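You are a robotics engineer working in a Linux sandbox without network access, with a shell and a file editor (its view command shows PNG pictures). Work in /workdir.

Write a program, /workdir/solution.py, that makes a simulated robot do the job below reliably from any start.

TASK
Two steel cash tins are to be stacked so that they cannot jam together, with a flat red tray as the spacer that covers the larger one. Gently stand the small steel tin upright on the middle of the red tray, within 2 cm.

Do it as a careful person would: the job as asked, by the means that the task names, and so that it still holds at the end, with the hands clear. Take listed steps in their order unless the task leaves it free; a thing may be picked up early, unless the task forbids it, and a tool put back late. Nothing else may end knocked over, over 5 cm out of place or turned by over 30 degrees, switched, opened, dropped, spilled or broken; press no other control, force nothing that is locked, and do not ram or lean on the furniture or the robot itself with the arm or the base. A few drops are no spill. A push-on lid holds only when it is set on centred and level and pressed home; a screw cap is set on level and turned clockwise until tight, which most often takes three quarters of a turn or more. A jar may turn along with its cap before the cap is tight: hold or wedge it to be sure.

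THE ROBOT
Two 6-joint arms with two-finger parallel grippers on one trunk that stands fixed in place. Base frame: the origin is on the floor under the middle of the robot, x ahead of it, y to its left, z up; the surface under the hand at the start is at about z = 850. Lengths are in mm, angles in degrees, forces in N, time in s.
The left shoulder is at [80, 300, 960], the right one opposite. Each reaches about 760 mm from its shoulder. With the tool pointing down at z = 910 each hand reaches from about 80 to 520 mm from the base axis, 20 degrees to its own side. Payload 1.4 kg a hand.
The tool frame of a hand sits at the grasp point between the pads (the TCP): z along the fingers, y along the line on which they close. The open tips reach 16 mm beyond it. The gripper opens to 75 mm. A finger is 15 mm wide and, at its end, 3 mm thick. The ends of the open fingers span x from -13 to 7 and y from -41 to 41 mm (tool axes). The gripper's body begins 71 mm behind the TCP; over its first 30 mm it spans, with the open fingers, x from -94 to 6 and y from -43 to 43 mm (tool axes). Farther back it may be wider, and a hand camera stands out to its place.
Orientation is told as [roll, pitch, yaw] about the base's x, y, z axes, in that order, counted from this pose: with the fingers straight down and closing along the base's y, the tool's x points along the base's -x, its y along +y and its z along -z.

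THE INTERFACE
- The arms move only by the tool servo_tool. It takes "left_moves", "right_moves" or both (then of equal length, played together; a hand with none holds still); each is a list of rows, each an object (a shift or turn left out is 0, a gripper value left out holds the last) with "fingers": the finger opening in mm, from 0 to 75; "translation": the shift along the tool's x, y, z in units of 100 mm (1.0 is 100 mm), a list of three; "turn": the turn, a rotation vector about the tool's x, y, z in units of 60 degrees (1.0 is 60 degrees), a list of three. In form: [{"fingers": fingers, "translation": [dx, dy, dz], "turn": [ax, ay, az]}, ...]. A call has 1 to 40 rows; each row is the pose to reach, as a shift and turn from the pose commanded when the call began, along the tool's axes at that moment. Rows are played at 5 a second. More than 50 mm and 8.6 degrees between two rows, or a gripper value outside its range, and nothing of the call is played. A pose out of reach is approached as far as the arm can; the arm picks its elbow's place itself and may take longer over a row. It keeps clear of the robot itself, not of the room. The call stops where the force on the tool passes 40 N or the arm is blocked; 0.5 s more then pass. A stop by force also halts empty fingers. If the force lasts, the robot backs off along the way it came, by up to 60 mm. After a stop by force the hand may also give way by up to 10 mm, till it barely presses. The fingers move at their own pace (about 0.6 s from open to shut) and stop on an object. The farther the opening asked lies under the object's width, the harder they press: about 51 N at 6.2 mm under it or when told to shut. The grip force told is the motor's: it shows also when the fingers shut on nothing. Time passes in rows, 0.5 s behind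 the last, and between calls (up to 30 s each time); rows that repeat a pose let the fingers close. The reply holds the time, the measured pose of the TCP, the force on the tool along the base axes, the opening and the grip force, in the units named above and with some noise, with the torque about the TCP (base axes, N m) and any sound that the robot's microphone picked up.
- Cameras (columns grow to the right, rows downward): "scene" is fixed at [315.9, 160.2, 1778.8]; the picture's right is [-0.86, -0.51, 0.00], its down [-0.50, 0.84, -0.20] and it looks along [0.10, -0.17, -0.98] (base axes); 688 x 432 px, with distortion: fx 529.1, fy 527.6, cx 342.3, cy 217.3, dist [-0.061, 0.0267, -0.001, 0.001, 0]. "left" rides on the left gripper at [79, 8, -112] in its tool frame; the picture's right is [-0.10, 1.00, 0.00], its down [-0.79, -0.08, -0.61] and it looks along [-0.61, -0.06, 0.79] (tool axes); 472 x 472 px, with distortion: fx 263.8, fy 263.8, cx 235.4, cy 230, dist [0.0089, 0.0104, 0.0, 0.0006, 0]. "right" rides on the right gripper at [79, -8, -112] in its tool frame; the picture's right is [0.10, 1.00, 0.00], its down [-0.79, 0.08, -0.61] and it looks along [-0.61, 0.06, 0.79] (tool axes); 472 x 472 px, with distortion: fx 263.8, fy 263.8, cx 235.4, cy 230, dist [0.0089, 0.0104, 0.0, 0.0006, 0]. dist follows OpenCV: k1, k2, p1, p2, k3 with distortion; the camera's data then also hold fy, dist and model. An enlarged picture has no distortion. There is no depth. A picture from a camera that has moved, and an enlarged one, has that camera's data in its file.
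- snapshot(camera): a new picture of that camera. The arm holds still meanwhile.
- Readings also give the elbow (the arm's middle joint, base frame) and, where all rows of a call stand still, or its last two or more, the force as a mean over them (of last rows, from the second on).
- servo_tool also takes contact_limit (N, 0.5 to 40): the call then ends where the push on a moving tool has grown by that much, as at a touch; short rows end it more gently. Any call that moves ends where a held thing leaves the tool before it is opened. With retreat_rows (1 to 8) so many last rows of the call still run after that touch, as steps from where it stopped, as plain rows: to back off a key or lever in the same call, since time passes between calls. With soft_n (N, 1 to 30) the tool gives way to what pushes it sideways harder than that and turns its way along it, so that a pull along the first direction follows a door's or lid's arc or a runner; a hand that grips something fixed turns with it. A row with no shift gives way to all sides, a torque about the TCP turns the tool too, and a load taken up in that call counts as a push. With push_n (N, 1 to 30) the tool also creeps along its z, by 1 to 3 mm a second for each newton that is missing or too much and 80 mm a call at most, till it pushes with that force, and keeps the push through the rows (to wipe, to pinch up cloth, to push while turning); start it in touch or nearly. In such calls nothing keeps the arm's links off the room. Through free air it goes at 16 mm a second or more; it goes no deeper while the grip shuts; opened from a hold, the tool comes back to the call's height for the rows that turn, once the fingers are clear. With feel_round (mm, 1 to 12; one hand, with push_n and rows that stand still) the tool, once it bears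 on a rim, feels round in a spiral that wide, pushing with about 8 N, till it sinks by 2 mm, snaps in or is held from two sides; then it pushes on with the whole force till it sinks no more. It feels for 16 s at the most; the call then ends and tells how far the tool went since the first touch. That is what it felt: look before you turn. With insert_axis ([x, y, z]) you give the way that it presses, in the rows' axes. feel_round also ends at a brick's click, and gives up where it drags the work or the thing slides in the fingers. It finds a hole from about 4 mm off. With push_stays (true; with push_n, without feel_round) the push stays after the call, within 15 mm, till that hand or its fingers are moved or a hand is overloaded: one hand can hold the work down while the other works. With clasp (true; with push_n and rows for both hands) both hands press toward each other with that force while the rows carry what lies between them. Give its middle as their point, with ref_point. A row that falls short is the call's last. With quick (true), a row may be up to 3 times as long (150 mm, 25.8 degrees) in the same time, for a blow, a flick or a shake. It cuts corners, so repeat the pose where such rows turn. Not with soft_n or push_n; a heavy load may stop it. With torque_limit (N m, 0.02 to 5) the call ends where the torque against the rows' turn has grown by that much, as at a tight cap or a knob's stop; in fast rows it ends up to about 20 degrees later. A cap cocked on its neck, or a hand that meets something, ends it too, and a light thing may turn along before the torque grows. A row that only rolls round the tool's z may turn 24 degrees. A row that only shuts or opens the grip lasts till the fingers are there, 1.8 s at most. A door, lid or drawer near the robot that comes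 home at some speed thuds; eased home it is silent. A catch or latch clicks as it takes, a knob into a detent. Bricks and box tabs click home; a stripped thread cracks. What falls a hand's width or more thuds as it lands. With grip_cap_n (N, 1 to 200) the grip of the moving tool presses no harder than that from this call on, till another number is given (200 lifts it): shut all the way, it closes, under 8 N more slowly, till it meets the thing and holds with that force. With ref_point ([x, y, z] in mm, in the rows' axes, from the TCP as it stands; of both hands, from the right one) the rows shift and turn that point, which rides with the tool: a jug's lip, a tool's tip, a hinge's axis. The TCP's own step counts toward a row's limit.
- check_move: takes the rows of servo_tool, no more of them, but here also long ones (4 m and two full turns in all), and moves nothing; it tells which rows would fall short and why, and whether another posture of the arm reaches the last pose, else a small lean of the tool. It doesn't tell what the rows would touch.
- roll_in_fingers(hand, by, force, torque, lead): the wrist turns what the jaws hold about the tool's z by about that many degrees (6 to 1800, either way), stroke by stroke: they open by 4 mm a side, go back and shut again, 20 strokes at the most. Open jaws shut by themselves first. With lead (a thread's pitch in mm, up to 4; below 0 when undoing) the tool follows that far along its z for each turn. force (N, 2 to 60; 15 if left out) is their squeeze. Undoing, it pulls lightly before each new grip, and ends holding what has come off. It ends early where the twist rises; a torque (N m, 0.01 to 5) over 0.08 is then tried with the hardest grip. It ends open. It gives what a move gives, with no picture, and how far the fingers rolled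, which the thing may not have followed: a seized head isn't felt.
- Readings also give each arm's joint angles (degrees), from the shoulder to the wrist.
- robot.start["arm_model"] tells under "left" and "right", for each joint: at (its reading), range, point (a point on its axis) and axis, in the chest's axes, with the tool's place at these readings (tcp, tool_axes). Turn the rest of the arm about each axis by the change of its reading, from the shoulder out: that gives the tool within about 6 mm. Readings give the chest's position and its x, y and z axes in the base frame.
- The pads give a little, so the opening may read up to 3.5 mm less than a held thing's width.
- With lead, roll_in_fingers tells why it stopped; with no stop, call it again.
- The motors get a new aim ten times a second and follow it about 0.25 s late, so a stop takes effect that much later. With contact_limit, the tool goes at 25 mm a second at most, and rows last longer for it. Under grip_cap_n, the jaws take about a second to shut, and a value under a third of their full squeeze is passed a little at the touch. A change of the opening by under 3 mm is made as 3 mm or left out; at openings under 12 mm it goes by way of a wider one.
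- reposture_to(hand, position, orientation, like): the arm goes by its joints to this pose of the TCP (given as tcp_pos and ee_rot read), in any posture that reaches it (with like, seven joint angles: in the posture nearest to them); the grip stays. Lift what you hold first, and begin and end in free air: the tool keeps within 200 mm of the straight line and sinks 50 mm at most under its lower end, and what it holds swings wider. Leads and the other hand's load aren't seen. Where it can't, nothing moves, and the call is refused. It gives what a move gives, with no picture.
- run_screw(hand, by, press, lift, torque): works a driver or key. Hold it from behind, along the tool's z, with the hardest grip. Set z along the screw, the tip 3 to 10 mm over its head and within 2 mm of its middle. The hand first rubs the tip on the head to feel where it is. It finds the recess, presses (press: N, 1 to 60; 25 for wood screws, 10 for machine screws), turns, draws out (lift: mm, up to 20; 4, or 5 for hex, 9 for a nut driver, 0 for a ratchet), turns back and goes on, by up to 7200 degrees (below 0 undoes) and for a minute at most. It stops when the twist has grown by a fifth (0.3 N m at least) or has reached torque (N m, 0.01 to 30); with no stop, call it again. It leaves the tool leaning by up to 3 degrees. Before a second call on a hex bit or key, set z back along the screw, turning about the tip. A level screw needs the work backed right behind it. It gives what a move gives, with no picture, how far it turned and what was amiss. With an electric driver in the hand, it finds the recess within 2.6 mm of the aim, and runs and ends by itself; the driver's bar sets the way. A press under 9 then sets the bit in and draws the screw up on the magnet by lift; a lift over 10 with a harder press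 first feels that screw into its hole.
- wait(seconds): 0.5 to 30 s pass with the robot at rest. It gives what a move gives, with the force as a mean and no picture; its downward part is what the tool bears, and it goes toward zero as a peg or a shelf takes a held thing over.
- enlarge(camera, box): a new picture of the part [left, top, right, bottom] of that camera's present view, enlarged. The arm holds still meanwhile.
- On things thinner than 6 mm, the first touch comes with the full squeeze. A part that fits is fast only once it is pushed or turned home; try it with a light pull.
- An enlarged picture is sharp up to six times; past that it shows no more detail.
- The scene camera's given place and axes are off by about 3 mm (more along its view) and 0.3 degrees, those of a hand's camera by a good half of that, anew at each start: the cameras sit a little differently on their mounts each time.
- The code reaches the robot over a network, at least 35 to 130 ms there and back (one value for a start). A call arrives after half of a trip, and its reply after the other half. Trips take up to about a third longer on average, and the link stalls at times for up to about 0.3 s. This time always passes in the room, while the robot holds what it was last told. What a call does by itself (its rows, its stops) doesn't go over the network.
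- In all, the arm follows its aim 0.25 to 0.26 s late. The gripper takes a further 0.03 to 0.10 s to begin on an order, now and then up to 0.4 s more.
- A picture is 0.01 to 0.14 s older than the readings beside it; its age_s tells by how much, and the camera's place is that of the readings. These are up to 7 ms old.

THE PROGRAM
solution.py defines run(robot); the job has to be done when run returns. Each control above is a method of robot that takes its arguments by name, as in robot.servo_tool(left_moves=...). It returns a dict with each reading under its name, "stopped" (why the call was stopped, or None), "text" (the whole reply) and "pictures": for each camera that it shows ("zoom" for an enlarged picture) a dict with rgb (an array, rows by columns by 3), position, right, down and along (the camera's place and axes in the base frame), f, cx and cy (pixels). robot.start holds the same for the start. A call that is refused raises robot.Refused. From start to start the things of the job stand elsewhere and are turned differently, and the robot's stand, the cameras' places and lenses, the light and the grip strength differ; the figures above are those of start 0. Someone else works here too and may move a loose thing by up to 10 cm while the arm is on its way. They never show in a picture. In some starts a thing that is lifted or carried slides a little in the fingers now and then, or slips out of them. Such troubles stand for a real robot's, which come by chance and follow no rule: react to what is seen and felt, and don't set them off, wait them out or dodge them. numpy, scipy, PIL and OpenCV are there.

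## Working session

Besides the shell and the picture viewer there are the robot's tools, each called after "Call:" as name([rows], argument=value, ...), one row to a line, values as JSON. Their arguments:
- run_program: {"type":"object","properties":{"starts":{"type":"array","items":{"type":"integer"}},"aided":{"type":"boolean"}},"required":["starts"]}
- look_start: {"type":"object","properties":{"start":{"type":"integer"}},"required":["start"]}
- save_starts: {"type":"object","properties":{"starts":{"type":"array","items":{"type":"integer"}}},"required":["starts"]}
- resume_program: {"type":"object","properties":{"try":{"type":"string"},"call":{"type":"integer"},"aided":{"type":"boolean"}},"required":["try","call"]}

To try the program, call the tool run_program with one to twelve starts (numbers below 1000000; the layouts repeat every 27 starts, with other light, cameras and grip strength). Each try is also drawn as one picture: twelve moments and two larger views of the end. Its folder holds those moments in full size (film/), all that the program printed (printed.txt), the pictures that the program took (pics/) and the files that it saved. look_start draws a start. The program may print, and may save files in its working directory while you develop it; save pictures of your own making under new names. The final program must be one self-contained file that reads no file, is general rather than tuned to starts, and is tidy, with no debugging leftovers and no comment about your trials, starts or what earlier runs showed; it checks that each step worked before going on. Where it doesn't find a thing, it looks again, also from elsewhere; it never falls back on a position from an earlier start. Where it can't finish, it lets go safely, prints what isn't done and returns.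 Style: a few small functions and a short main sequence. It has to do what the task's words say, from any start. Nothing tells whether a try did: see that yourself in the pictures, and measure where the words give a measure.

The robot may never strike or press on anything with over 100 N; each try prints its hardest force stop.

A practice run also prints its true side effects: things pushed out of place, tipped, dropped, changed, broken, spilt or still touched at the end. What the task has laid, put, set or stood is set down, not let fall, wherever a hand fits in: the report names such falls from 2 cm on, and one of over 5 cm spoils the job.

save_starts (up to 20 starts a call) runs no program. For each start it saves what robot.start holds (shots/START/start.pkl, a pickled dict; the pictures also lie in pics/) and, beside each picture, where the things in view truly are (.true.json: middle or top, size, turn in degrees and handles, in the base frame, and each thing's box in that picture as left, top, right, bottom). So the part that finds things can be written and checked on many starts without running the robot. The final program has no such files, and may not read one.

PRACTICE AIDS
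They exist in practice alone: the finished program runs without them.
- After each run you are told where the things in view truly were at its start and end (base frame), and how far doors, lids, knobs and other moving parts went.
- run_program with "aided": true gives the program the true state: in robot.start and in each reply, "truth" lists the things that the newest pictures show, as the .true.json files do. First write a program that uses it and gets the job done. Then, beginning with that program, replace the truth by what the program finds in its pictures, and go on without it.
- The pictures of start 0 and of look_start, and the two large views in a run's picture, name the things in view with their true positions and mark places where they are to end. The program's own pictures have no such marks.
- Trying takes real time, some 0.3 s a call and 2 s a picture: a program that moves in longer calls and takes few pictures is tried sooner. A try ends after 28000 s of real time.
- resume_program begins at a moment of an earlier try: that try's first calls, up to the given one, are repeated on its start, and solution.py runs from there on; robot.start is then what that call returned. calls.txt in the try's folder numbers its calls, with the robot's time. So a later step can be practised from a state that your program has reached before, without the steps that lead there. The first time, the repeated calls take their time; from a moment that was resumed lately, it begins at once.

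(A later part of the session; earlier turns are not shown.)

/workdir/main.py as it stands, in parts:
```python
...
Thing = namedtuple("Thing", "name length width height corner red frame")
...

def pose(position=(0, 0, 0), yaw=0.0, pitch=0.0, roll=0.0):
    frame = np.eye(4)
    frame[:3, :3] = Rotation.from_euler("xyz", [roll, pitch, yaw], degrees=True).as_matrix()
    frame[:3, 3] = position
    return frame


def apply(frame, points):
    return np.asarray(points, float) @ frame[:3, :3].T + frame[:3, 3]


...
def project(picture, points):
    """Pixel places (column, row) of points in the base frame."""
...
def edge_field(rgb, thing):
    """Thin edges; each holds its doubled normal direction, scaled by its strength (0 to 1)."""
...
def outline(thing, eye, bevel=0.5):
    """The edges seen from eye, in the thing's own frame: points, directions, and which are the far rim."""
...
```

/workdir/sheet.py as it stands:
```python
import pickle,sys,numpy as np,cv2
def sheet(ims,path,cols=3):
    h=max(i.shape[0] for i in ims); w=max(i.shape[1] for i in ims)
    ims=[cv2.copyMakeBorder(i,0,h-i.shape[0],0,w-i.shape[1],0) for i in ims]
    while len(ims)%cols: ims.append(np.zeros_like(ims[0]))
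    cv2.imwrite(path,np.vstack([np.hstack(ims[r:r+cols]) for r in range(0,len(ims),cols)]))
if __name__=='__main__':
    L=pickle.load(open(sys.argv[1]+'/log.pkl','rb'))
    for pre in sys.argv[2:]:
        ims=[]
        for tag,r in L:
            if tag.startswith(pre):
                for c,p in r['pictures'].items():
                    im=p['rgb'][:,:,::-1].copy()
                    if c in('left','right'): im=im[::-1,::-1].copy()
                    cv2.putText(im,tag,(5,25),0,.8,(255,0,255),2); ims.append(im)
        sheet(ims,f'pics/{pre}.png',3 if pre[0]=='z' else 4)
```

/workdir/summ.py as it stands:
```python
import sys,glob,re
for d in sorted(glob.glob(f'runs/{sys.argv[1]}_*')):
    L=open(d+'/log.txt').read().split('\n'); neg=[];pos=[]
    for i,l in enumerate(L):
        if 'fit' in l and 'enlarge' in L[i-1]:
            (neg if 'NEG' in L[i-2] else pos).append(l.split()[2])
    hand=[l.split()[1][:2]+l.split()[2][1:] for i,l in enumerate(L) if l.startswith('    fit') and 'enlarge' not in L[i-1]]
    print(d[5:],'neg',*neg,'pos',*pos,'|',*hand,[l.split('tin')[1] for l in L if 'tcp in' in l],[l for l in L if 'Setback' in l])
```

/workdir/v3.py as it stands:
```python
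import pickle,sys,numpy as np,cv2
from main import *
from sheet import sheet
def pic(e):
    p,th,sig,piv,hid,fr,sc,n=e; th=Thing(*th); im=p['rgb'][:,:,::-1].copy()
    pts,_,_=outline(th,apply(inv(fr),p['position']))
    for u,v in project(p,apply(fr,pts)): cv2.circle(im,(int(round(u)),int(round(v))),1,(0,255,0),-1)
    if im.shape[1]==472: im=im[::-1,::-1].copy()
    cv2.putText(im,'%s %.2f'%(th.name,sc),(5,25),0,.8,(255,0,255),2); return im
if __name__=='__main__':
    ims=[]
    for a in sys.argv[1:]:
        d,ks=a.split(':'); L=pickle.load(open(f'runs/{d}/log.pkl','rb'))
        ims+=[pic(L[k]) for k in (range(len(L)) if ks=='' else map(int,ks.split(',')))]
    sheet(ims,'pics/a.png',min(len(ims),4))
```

```bash
cd /workdir; python summ.py 009; cat runs/009_start909/log.txt | cut -c1-200 | head -90; python v3.py 009_start909:
```

```text
009_start101 neg pos 0.87 0.77 0.88 0.80 | ti.71 ti.66 ti.70 ti.76 tr.86 ti.74 tr.92 [' [ 3.  40.6 28.2]'] []
009_start1010 neg pos 0.84 0.79 0.89 0.76 | ti.77 ti.69 ti.57 ti.74 tr.86 ti.72 tr.87 ti.71 tr.88 [' [ 3.8 40.1 30.3]'] []
009_start1111 neg pos 0.94 0.85 0.93 0.84 | ti.74 ti.62 ti.72 ti.63 ti.67 ti.70 tr.85 ti.68 tr.88 [' [-0.3 39.5 30.8]'] []
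009_start1212 neg pos 0.73 0.66 0.74 0.84 | ti.67 ti.68 ti.72 ti.62 ti.77 tr.86 ti.74 tr.86 [' [ 0.6 41.5 26.4]'] []
009_start202 neg pos 0.85 0.77 0.86 0.69 | ti.66 ti.59 ti.66 ti.58 ti.64 tr.90 ti.66 tr.85 ti.62 tr.87 [' [ 2.8 39.7 29.7]'] []
009_start303 neg pos 0.87 0.69 0.31 0.88 0.73 | ti.70 ti.67 ti.62 ti.73 tr.88 ti.71 tr.92 [' [ 3.2 37.4 32.2]'] []
009_start404 neg pos 0.94 0.87 0.95 0.78 | ti.68 ti.59 ti.55 ti.56 ti.60 tr.77 ti.64 tr.80 ti.67 tr.79 [' [  3.5 -41.9  31.9]'] []
009_start505 neg pos 0.69 0.77 0.75 0.76 | ti.72 ti.74 ti.73 ti.71 ti.70 ti.75 tr.88 ti.69 tr.89 ti.71 tr.89 [' [ 2.  37.9 30. ]'] []
009_start606 neg pos 0.73 0.71 0.78 0.71 | ti.59 ti.53 ti.59 ti.54 ti.56 ti.69 tr.85 ti.72 tr.85 ti.70 tr.90 [' [ 1.5 38.2 33. ]'] []
009_start707 neg pos 0.83 0.77 0.86 0.88 | ti.66 ti.64 ti.74 ti.62 ti.69 tr.84 ti.69 tr.88 ti.67 tr.91 [' [ 1.7 40.5 29.3]'] []
009_start808 neg pos 0.88 0.72 0.90 0.74 | ti.71 ti.71 ti.69 ti.67 ti.69 tr.87 ti.70 tr.91 [' [ 0.8 40.3 31.1]'] []
009_start909 neg pos 0.95 0.92 0.38 0.34 0.95 0.86 0.95 0.80 | ti.79 ti.73 ti.68 ti.69 ti.52 tr.85 ti.50 tr.82 ti.45 ti.78 ti.69 ti.67 ti.54 tr.82 ti.52 tr.85 ti.51 tr.87 [' [ -0.8 -41.5  30.3]', ' [  1.5 -40.   29.3]'] ['PRINT Setback: the tin is not where it was expected.']
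1 snapshot {'camera': 'scene'} 
2 enlarge {'camera': 'scene', 'box': [332, 105, 463, 235]} 
    fit tray 0.95 [499.2  49.1 883.6] [-0.  0. -0.] moved [ 1.2  1.1 -0.4]
3 enlarge {'camera': 'scene', 'box': [344, 211, 473, 340]} 
    fit tin 0.92 [ 460.1 -140.3  848.5] [ 0.  -0.   0.4] moved [-1.9 -0.3 -1.5]
4 enlarge {'camera': 'scene', 'box': [431, 297, 555, 420]} 
    fit tin 0.38 [ 564.6 -330.6  849. ] [-0.1 -0.1  3.2] moved [ 2.6 -0.6 -1. ]
5 enlarge {'camera': 'scene', 'box': [416, 259, 541, 384]} 
    fit tin 0.34 [ 561.4 -259.4  849.4] [-0.2  0.3  7.2] moved [ 3.4 -1.4 -0.6]
6 check every row is in reach
7 move<go<rise_to<pick_up<put_on_tra r n 8 d 80 r 0.0 [398.0, -299.7, 959.2] [-0.4, 0.5, 0.6] F [ 1  0 -2] w 75.0 t 5.9 
    go left [ 0.7 -0.1  5.8] [ 0.  -0.9  0. ]
8 fingers<pick_up<put_on_tray r n 1 d 0 r 0.0 [397.0, -299.6, 960.5] [-0.4, 0.5, 0.6] F [ 0  0 -2] w 32.2 t 7.2 
9 move<go<pick_up<put_on_tray r n 11 d 118 r 45.5 [392.2, -181.5, 963.1] [-2.7, -45.3, 2.6] F [3 0 1] w 32.2 t 10.0 
    go left [-2.   0.1 -3.1] [0.2 0.3 0.1]
10 snapshot {'camera': 'right'} 
    fit tin 0.79 [ 464.  -129.   862.7] [ 2.5 -1.6  1. ] moved [ 4.1 11.3 12.7]
11 move<go<pick_up<put_on_tray r n 6 d 68 r 2.8 [448.8, -174.7, 933.1] [0.0, -46.8, 0.7] F [-4 -1 -1] w 32.2 t 12.3 
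12 move<go<pick_up<put_on_tray r n 2 d 4 r 0.6 [452.0, -173.9, 930.3] [0.9, -46.6, 0.3] F [-4  0 -1] w 32.2 t 13.4 
    go left [-0.1 -0.3  0.2] [ 0.  -0.  -0.1]
13 snapshot {'camera': 'right'} 
    fit tin 0.73 [ 463.1 -133.4  860. ] [ 2.  -1.5  1.5] moved [-0.  -3.  -0.7]
14 move<go<pick_up<put_on_tray r n 7 d 43 r 0.8 [468.5, -172.1, 895.6] [1.1, -47.4, 0.6] F [0 0 2] w 32.2 t 15.8 
15 move<go<pick_up<put_on_tray r n 3 d 10 r 1.2 [463.6, -175.7, 887.8] [0.0, -46.7, 1.6] F [0 0 0] w 32.2 t 17.1 
    go left [-1.3 -0.7  0.5] [0.1 0.2 0. ]
16 snapshot {'camera': 'right'} 
    fit tin 0.68 [ 460.2 -133.8  860.5] [ 1.9 -3.2  1.5] moved [-1.8  1.1  0.8]
17 move<go<pick_up<put_on_tray r n 2 d 4 r 1.5 [460.6, -175.9, 884.1] [-0.3, -47.6, 1.7] F [3 1 1] w 32.2 t 18.6 
18 move<go<pick_up<put_on_tray r n 2 d 5 r 0.6 [458.6, -176.4, 887.3] [-0.1, -47.9, 1.6] F [4 0 0] w 32.2 t 19.7 
19 move<go<pick_up<put_on_tray r n 2 d 3 r 0.3 [458.5, -175.6, 887.7] [-0.2, -48.0, 1.7] F [ 3  0 -2] w 32.2 t 20.7 
    go left [1.2 0.4 1.6] [ 0.  -0.2  0. ]
20 snapshot {'camera': 'right'} 
    fit tin 0.69 [ 460.2 -132.1  861.4] [ 1.8 -3.4  1.7] moved [0.  1.7 0.6]
21 fingers<pick_up<put_on_tray r n 5 d 0 r 0.0 [459.1, -174.5, 890.2] [0.2, -48.7, 1.4] F [3 1 0] w 2.0 t 23.2 
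22 move<lift_off<put_on_tray r n 3 d 11 r 0.0 [452.4, -177.7, 891.9] [-1.1, -47.1, 2.4] F [ 1  0 -3] w 2.0 t 24.5 
23 move<lift_off<put_on_tray r n 3 d 12 r 1.8 [457.5, -176.1, 900.4] [-0.5, -48.3, 1.9] F [ 1  0 -2] w 2.0 t 25.8 
24 move<go<rise_to<put_on_tray r n 7 d 62 r 0.0 [454.6, -177.5, 962.3] [-0.3, -48.8, 1.8] F [ 0  0 -2] w 2.0 t 27.8 
    go left [ 2.9  1.4 -0.4] [ 0.1  0.5 -0.1]
    tcp in tin [ -0.8 -41.5  30.3]
25 move<go<line_up<line_up<put_on_tra r n 12 d 192 r 1.9 [451.7, 14.5, 976.6] [0.8, -49.3, -0.4] F [-4 -5 -2] w 2.0 t 30.8 
26 move<go<line_up<line_up<put_on_tra r n 2 d 17 r 0.9 [454.6, 17.1, 963.0] [0.6, -48.7, -0.7] F [2 2 2] w 2.0 t 31.9 
    go left [-2.6 -2.2 -3.8] [ 0.1  0.1 -0.1]
27 snapshot {'camera': 'right'} 
    fit tin 0.52 [458.1  57.7 930.4] [0.1 1.9 0.4] moved [ 1.  -2.  -3.9]
    fit tray 0.85 [498.5  63.4 897.8] [ 3.8 -1.8  0.1] moved [-3.2  4.9 -0.1]
28 move<go<line_up<line_up<put_on_tra r n 3 d 8 r 5.2 [447.7, 17.5, 950.2] [5.2, -51.6, -4.6] F [4 4 0] w 2.0 t 33.9 
29 move<go<line_up<line_up<put_on_tra r n 2 d 11 r 1.1 [445.9, 17.3, 959.6] [6.6, -52.4, -5.8] F [ 2  2 -1] w 2.0 t 35.0 
    go left [0.7 1.1 1.4] [-0.2  0.2 -0. ]
30 snapshot {'camera': 'right'} 
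    fit tin 0.50 [452.2  62.5 930.3] [ 4.5 -1.7  1.6] moved [0.3 2.7 0.3]
    fit tray 0.82 [497.2  63.3 900.7] [ 3.6 -2.1 -0.1] moved [-1.2  0.1  2.6]
31 move<go<line_up<line_up<put_on_tra r n 6 d 43 r 1.9 [485.8, 17.8, 962.6] [6.8, -53.6, -7.5] F [-4 -4 -2] w 2.0 t 37.6 
32 move<go<line_up<line_up<put_on_tra r n 3 d 12 r 1.1 [487.6, 17.1, 949.5] [4.8, -52.9, -5.9] F [-4 -3 -1] w 2.0 t 38.9 
    go left [ 0.7 -0.2  1.5] [-0.1 -0.1  0.3]
33 snapshot {'camera': 'right'} 
    fit tin 0.45 [496.   61.  919.1] [ 1.4 -2.4 -0.9] moved [ 0.7 -0.4 -0.2]
PRINT Setback: the tin is not where it was expected.
34 move<lift_off<clear r n 3 d 11 r 0.0 [488.3, 17.1, 956.1] [4.6, -52.7, -5.8] F [-2 -1 -2] w 2.0 t 40.6 
35 move<lift_off<clear r n 2 d 4 r 0.2 [487.6, 16.4, 956.8] [4.1, -52.5, -5.4] F [-2 -2 -3] w 2.0 t 41.6 
    go left [0. 0. 0.] [ 0.  0. -0.]
36 move<go<clear r n 11 d 193 r 6.5 [460.0, -172.7, 943.1] [3.7, -47.4, -1.6] F [5 2 0] w 2.0 t 44.5 
37 move<go<clear r n 2 d 14 r 0.8 [455.9, -175.1, 952.4] [2.5, -47.2, -0.2] F [ 2  2 -3] w 2.0 t 45.6 
38 move<go<clear r n 2 d 5 r 0.4 [459.1, -174.3, 958.5] [2.7, -47.6, -0.2] F [-3 -1 -4] w 2.0 t 46.6 
    go left [ 0.  -0.2 -1.7] [0.  0.1 0.1]
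    resting [ 459.1 -174.5  890.2]
39 move<lower<lower<clear r n 4 d 6 r 0.2 [460.9, -173.7, 959.3] [3.1, -48.2, -0.5] F [2 2 0] w 2.0 t 48.0 
40 move<lower<lower<clear r n 4 d 6 r 0.7 [460.5, -174.5, 957.3] [3.3, -48.2, -0.7] F [0 0 1] w 2.0 t 49.6 
41 move<lower<lower<clear r n 4 d 6 r 0.8 [459.4, -174.7, 951.0] [2.8, -47.3, -0.3] F [0 0 1] w 2.0 t 51.1 
42 move<lower<lower<clear r n 4 d 6 r 0.2 [458.7, -174.2, 944.2] [2.7, -47.2, -0.1] F [0 0 1] w 2.0 t 52.5 
43 move<lower<lower<clear r n 4 d 6 r 0.4 [459.4, -174.0, 939.6] [3.0, -47.5, -0.6] F [0 0 1] w 2.0 t 54.0 
44 move<lower<lower<clear r n 4 d 6 r 0.1 [459.6, -173.5, 933.7] [2.9, -47.5, -0.5] F [0 0 1] w 2.0 t 55.4 
45 move<lower<lower<clear r n 4 d 6 r 0.1 [459.4, -173.9, 927.4] [2.8, -47.6, -0.4] F [0 1 1] w 2.0 t 56.9 
46 move<lower<lower<clear r n 4 d 6 r 0.1 [459.5, -174.0, 920.6] [2.8, -47.5, -0.4] F [-1  0  2] w 2.0 t 58.4 
47 move<lower<lower<clear r n 4 d 6 r 0.0 [459.1, -174.0, 915.6] [2.8, -47.6, -0.4] F [ 0 -1  2] w 2.0 t 59.8 
48 move<lower<lower<clear r n 4 d 6 r 0.1 [459.5, -174.7, 909.0] [2.8, -47.5, -0.5] F [3 2 1] w 2.0 t 61.2 
49 move<lower<lower<clear r n 4 d 6 r 0.1 [459.5, -174.5, 902.5] [2.6, -47.1, -0.3] F [0 0 0] w 2.0 t 62.7 
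50 move<lower<lower<clear r n 3 d 4 r 0.4 [459.6, -174.3, 899.8] [2.9, -47.7, -0.5] F [-1  0  2] w 2.0 t 63.9 
51 move<lower<lower<clear r n 3 d 3 r 0.2 [459.0, -174.2, 895.5] [2.9, -47.6, -0.5] F [0 1 2] w 2.0 t 65.2 
52 move<lower<lower<clear r n 3 d 3 r 0.1 [459.1, -174.3, 892.0] [2.8, -47.5, -0.4] F [-2  1  1] w 2.0 t 66.4 
53 move<lower<lower<clear r n 3 d 3 r 0.0 [458.8, -174.4, 888.8] [2.6, -47.2, -0.3] F [-1  1  1] w 2.0 t 67.7 
54 move<lower<lower<clear r n 3 d 3 r 0.0 [459.9, -173.1, 888.2] [2.7, -47.4, -0.3] F [ 0 -1  1] w 2.0 t 68.9 
55 move<lower<lower<clear r n 2 d 3 r 0.0 [462.3, -172.7, 887.8] [3.1, -48.0, -0.6] F [-1  1  2] w 2.0 t 70.0 
56 fingers<let_go<clear r n 2 d 0 r 0.0 [461.9, -172.8, 887.1] [3.2, -48.3, -0.7] F [1 0 1] w 14.0 t 71.0 
57 move<lift_off<park<clear r n 3 d 11 r 0.0 [457.5, -174.9, 885.4] [2.5, -47.1, -0.2] F [ 0  0 -3] w 14.0 t 72.2 
58 move<lift_off<park<clear r n 4 d 14 r 1.3 [463.2, -173.5, 899.5] [3.1, -48.0, -0.7] F [ 3  1 -2] w 14.0 t 73.7 
59 fingers<park<clear r n 1 d 0 r 0.0 [463.4, -172.7, 900.3] [3.1, -48.2, -0.6] F [ 2  1 -1] w 32.0 t 74.8 
60 move<go<rise_to<park<clear r n 8 d 75 r 0.0 [460.2, -177.1, 973.6] [3.3, -48.3, -0.9] F [ 0  0 -3] w 32.0 t 77.0 
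    go left [3.2 4.4 1.4] [-0.   0.1 -0.2]
61 move<go<park<clear r n 9 d 216 r 2.3 [313.6, -332.3, 991.9] [5.4, -48.1, -4.0] F [ 2 -1  1] w 32.0 t 79.4 
    go left [-3.6  2.3  8.1] [-0.1  1.1 -0. ]
```

View /workdir/pics/a.png

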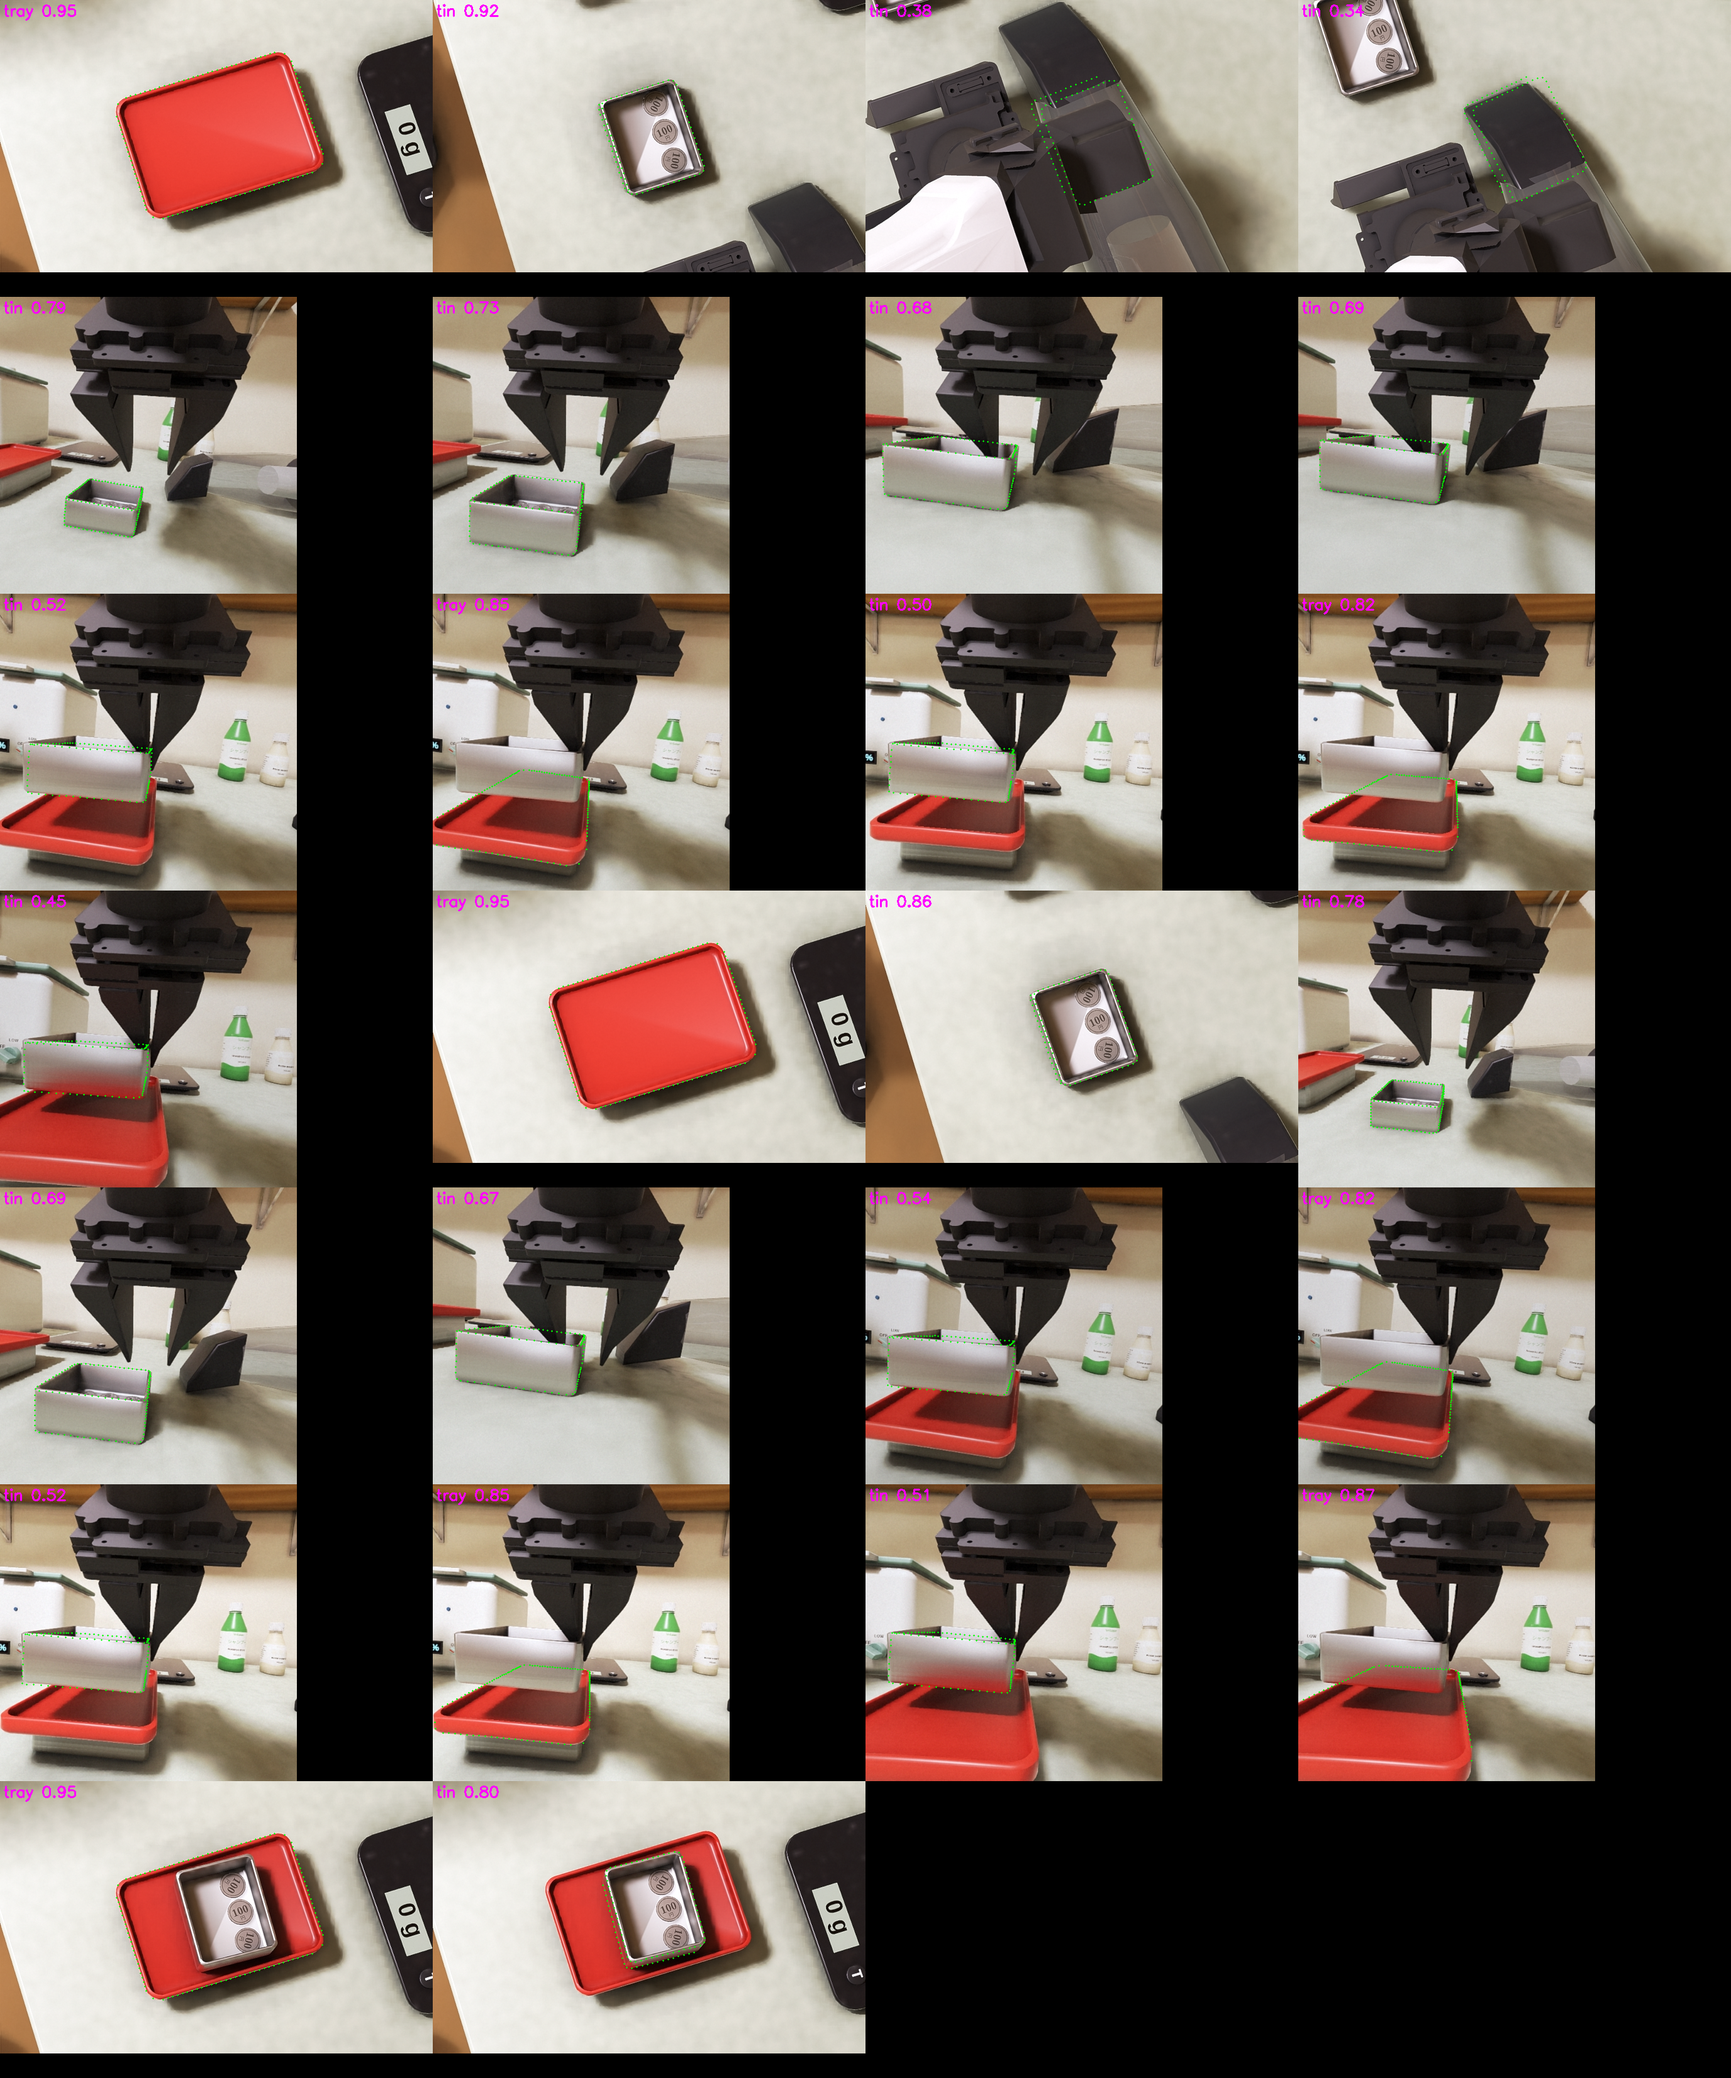

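```bash
cd /workdir; cat > v4.py <<'E'
import pickle,sys,numpy as np,cv2
from main import *
L=pickle.load(open('runs/009_start909/log.pkl','rb'))
ims=[]
for k in (7,8,12):
    p,th,sig,piv,hid,fr,sc,n=L[k]; th=Thing(*th)
    im=p['rgb'][:,:,::-1].copy()
    E=np.linalg.norm(edge_field(p['rgb'],th),axis=-1)
    E=np.dstack([np.uint8(E*255)]*3)
    S=4
    im=cv2.resize(im,None,fx=S,fy=S,interpolation=cv2.INTER_CUBIC);E=cv2.resize(E,None,fx=S,fy=S,interpolation=cv2.INTER_NEAREST)
    for f,c in ((th.frame,(255,128,0)),(fr,(0,255,0))):
        pts,_,_=outline(th,apply(inv(f),p['position']))
        for u,v in project(p,apply(f,pts)): cv2.circle(E,(int(round(u*S+1.5)),int(round(v*S+1.5))),3,c,-1)
    ims.append(np.hstack([x[::-1,::-1][200*S:360*S,10*S:270*S] for x in (im,E)]))
cv2.imwrite('pics/a.png',np.vstack(ims))
E
python v4.py
```

```text
(no output)
```

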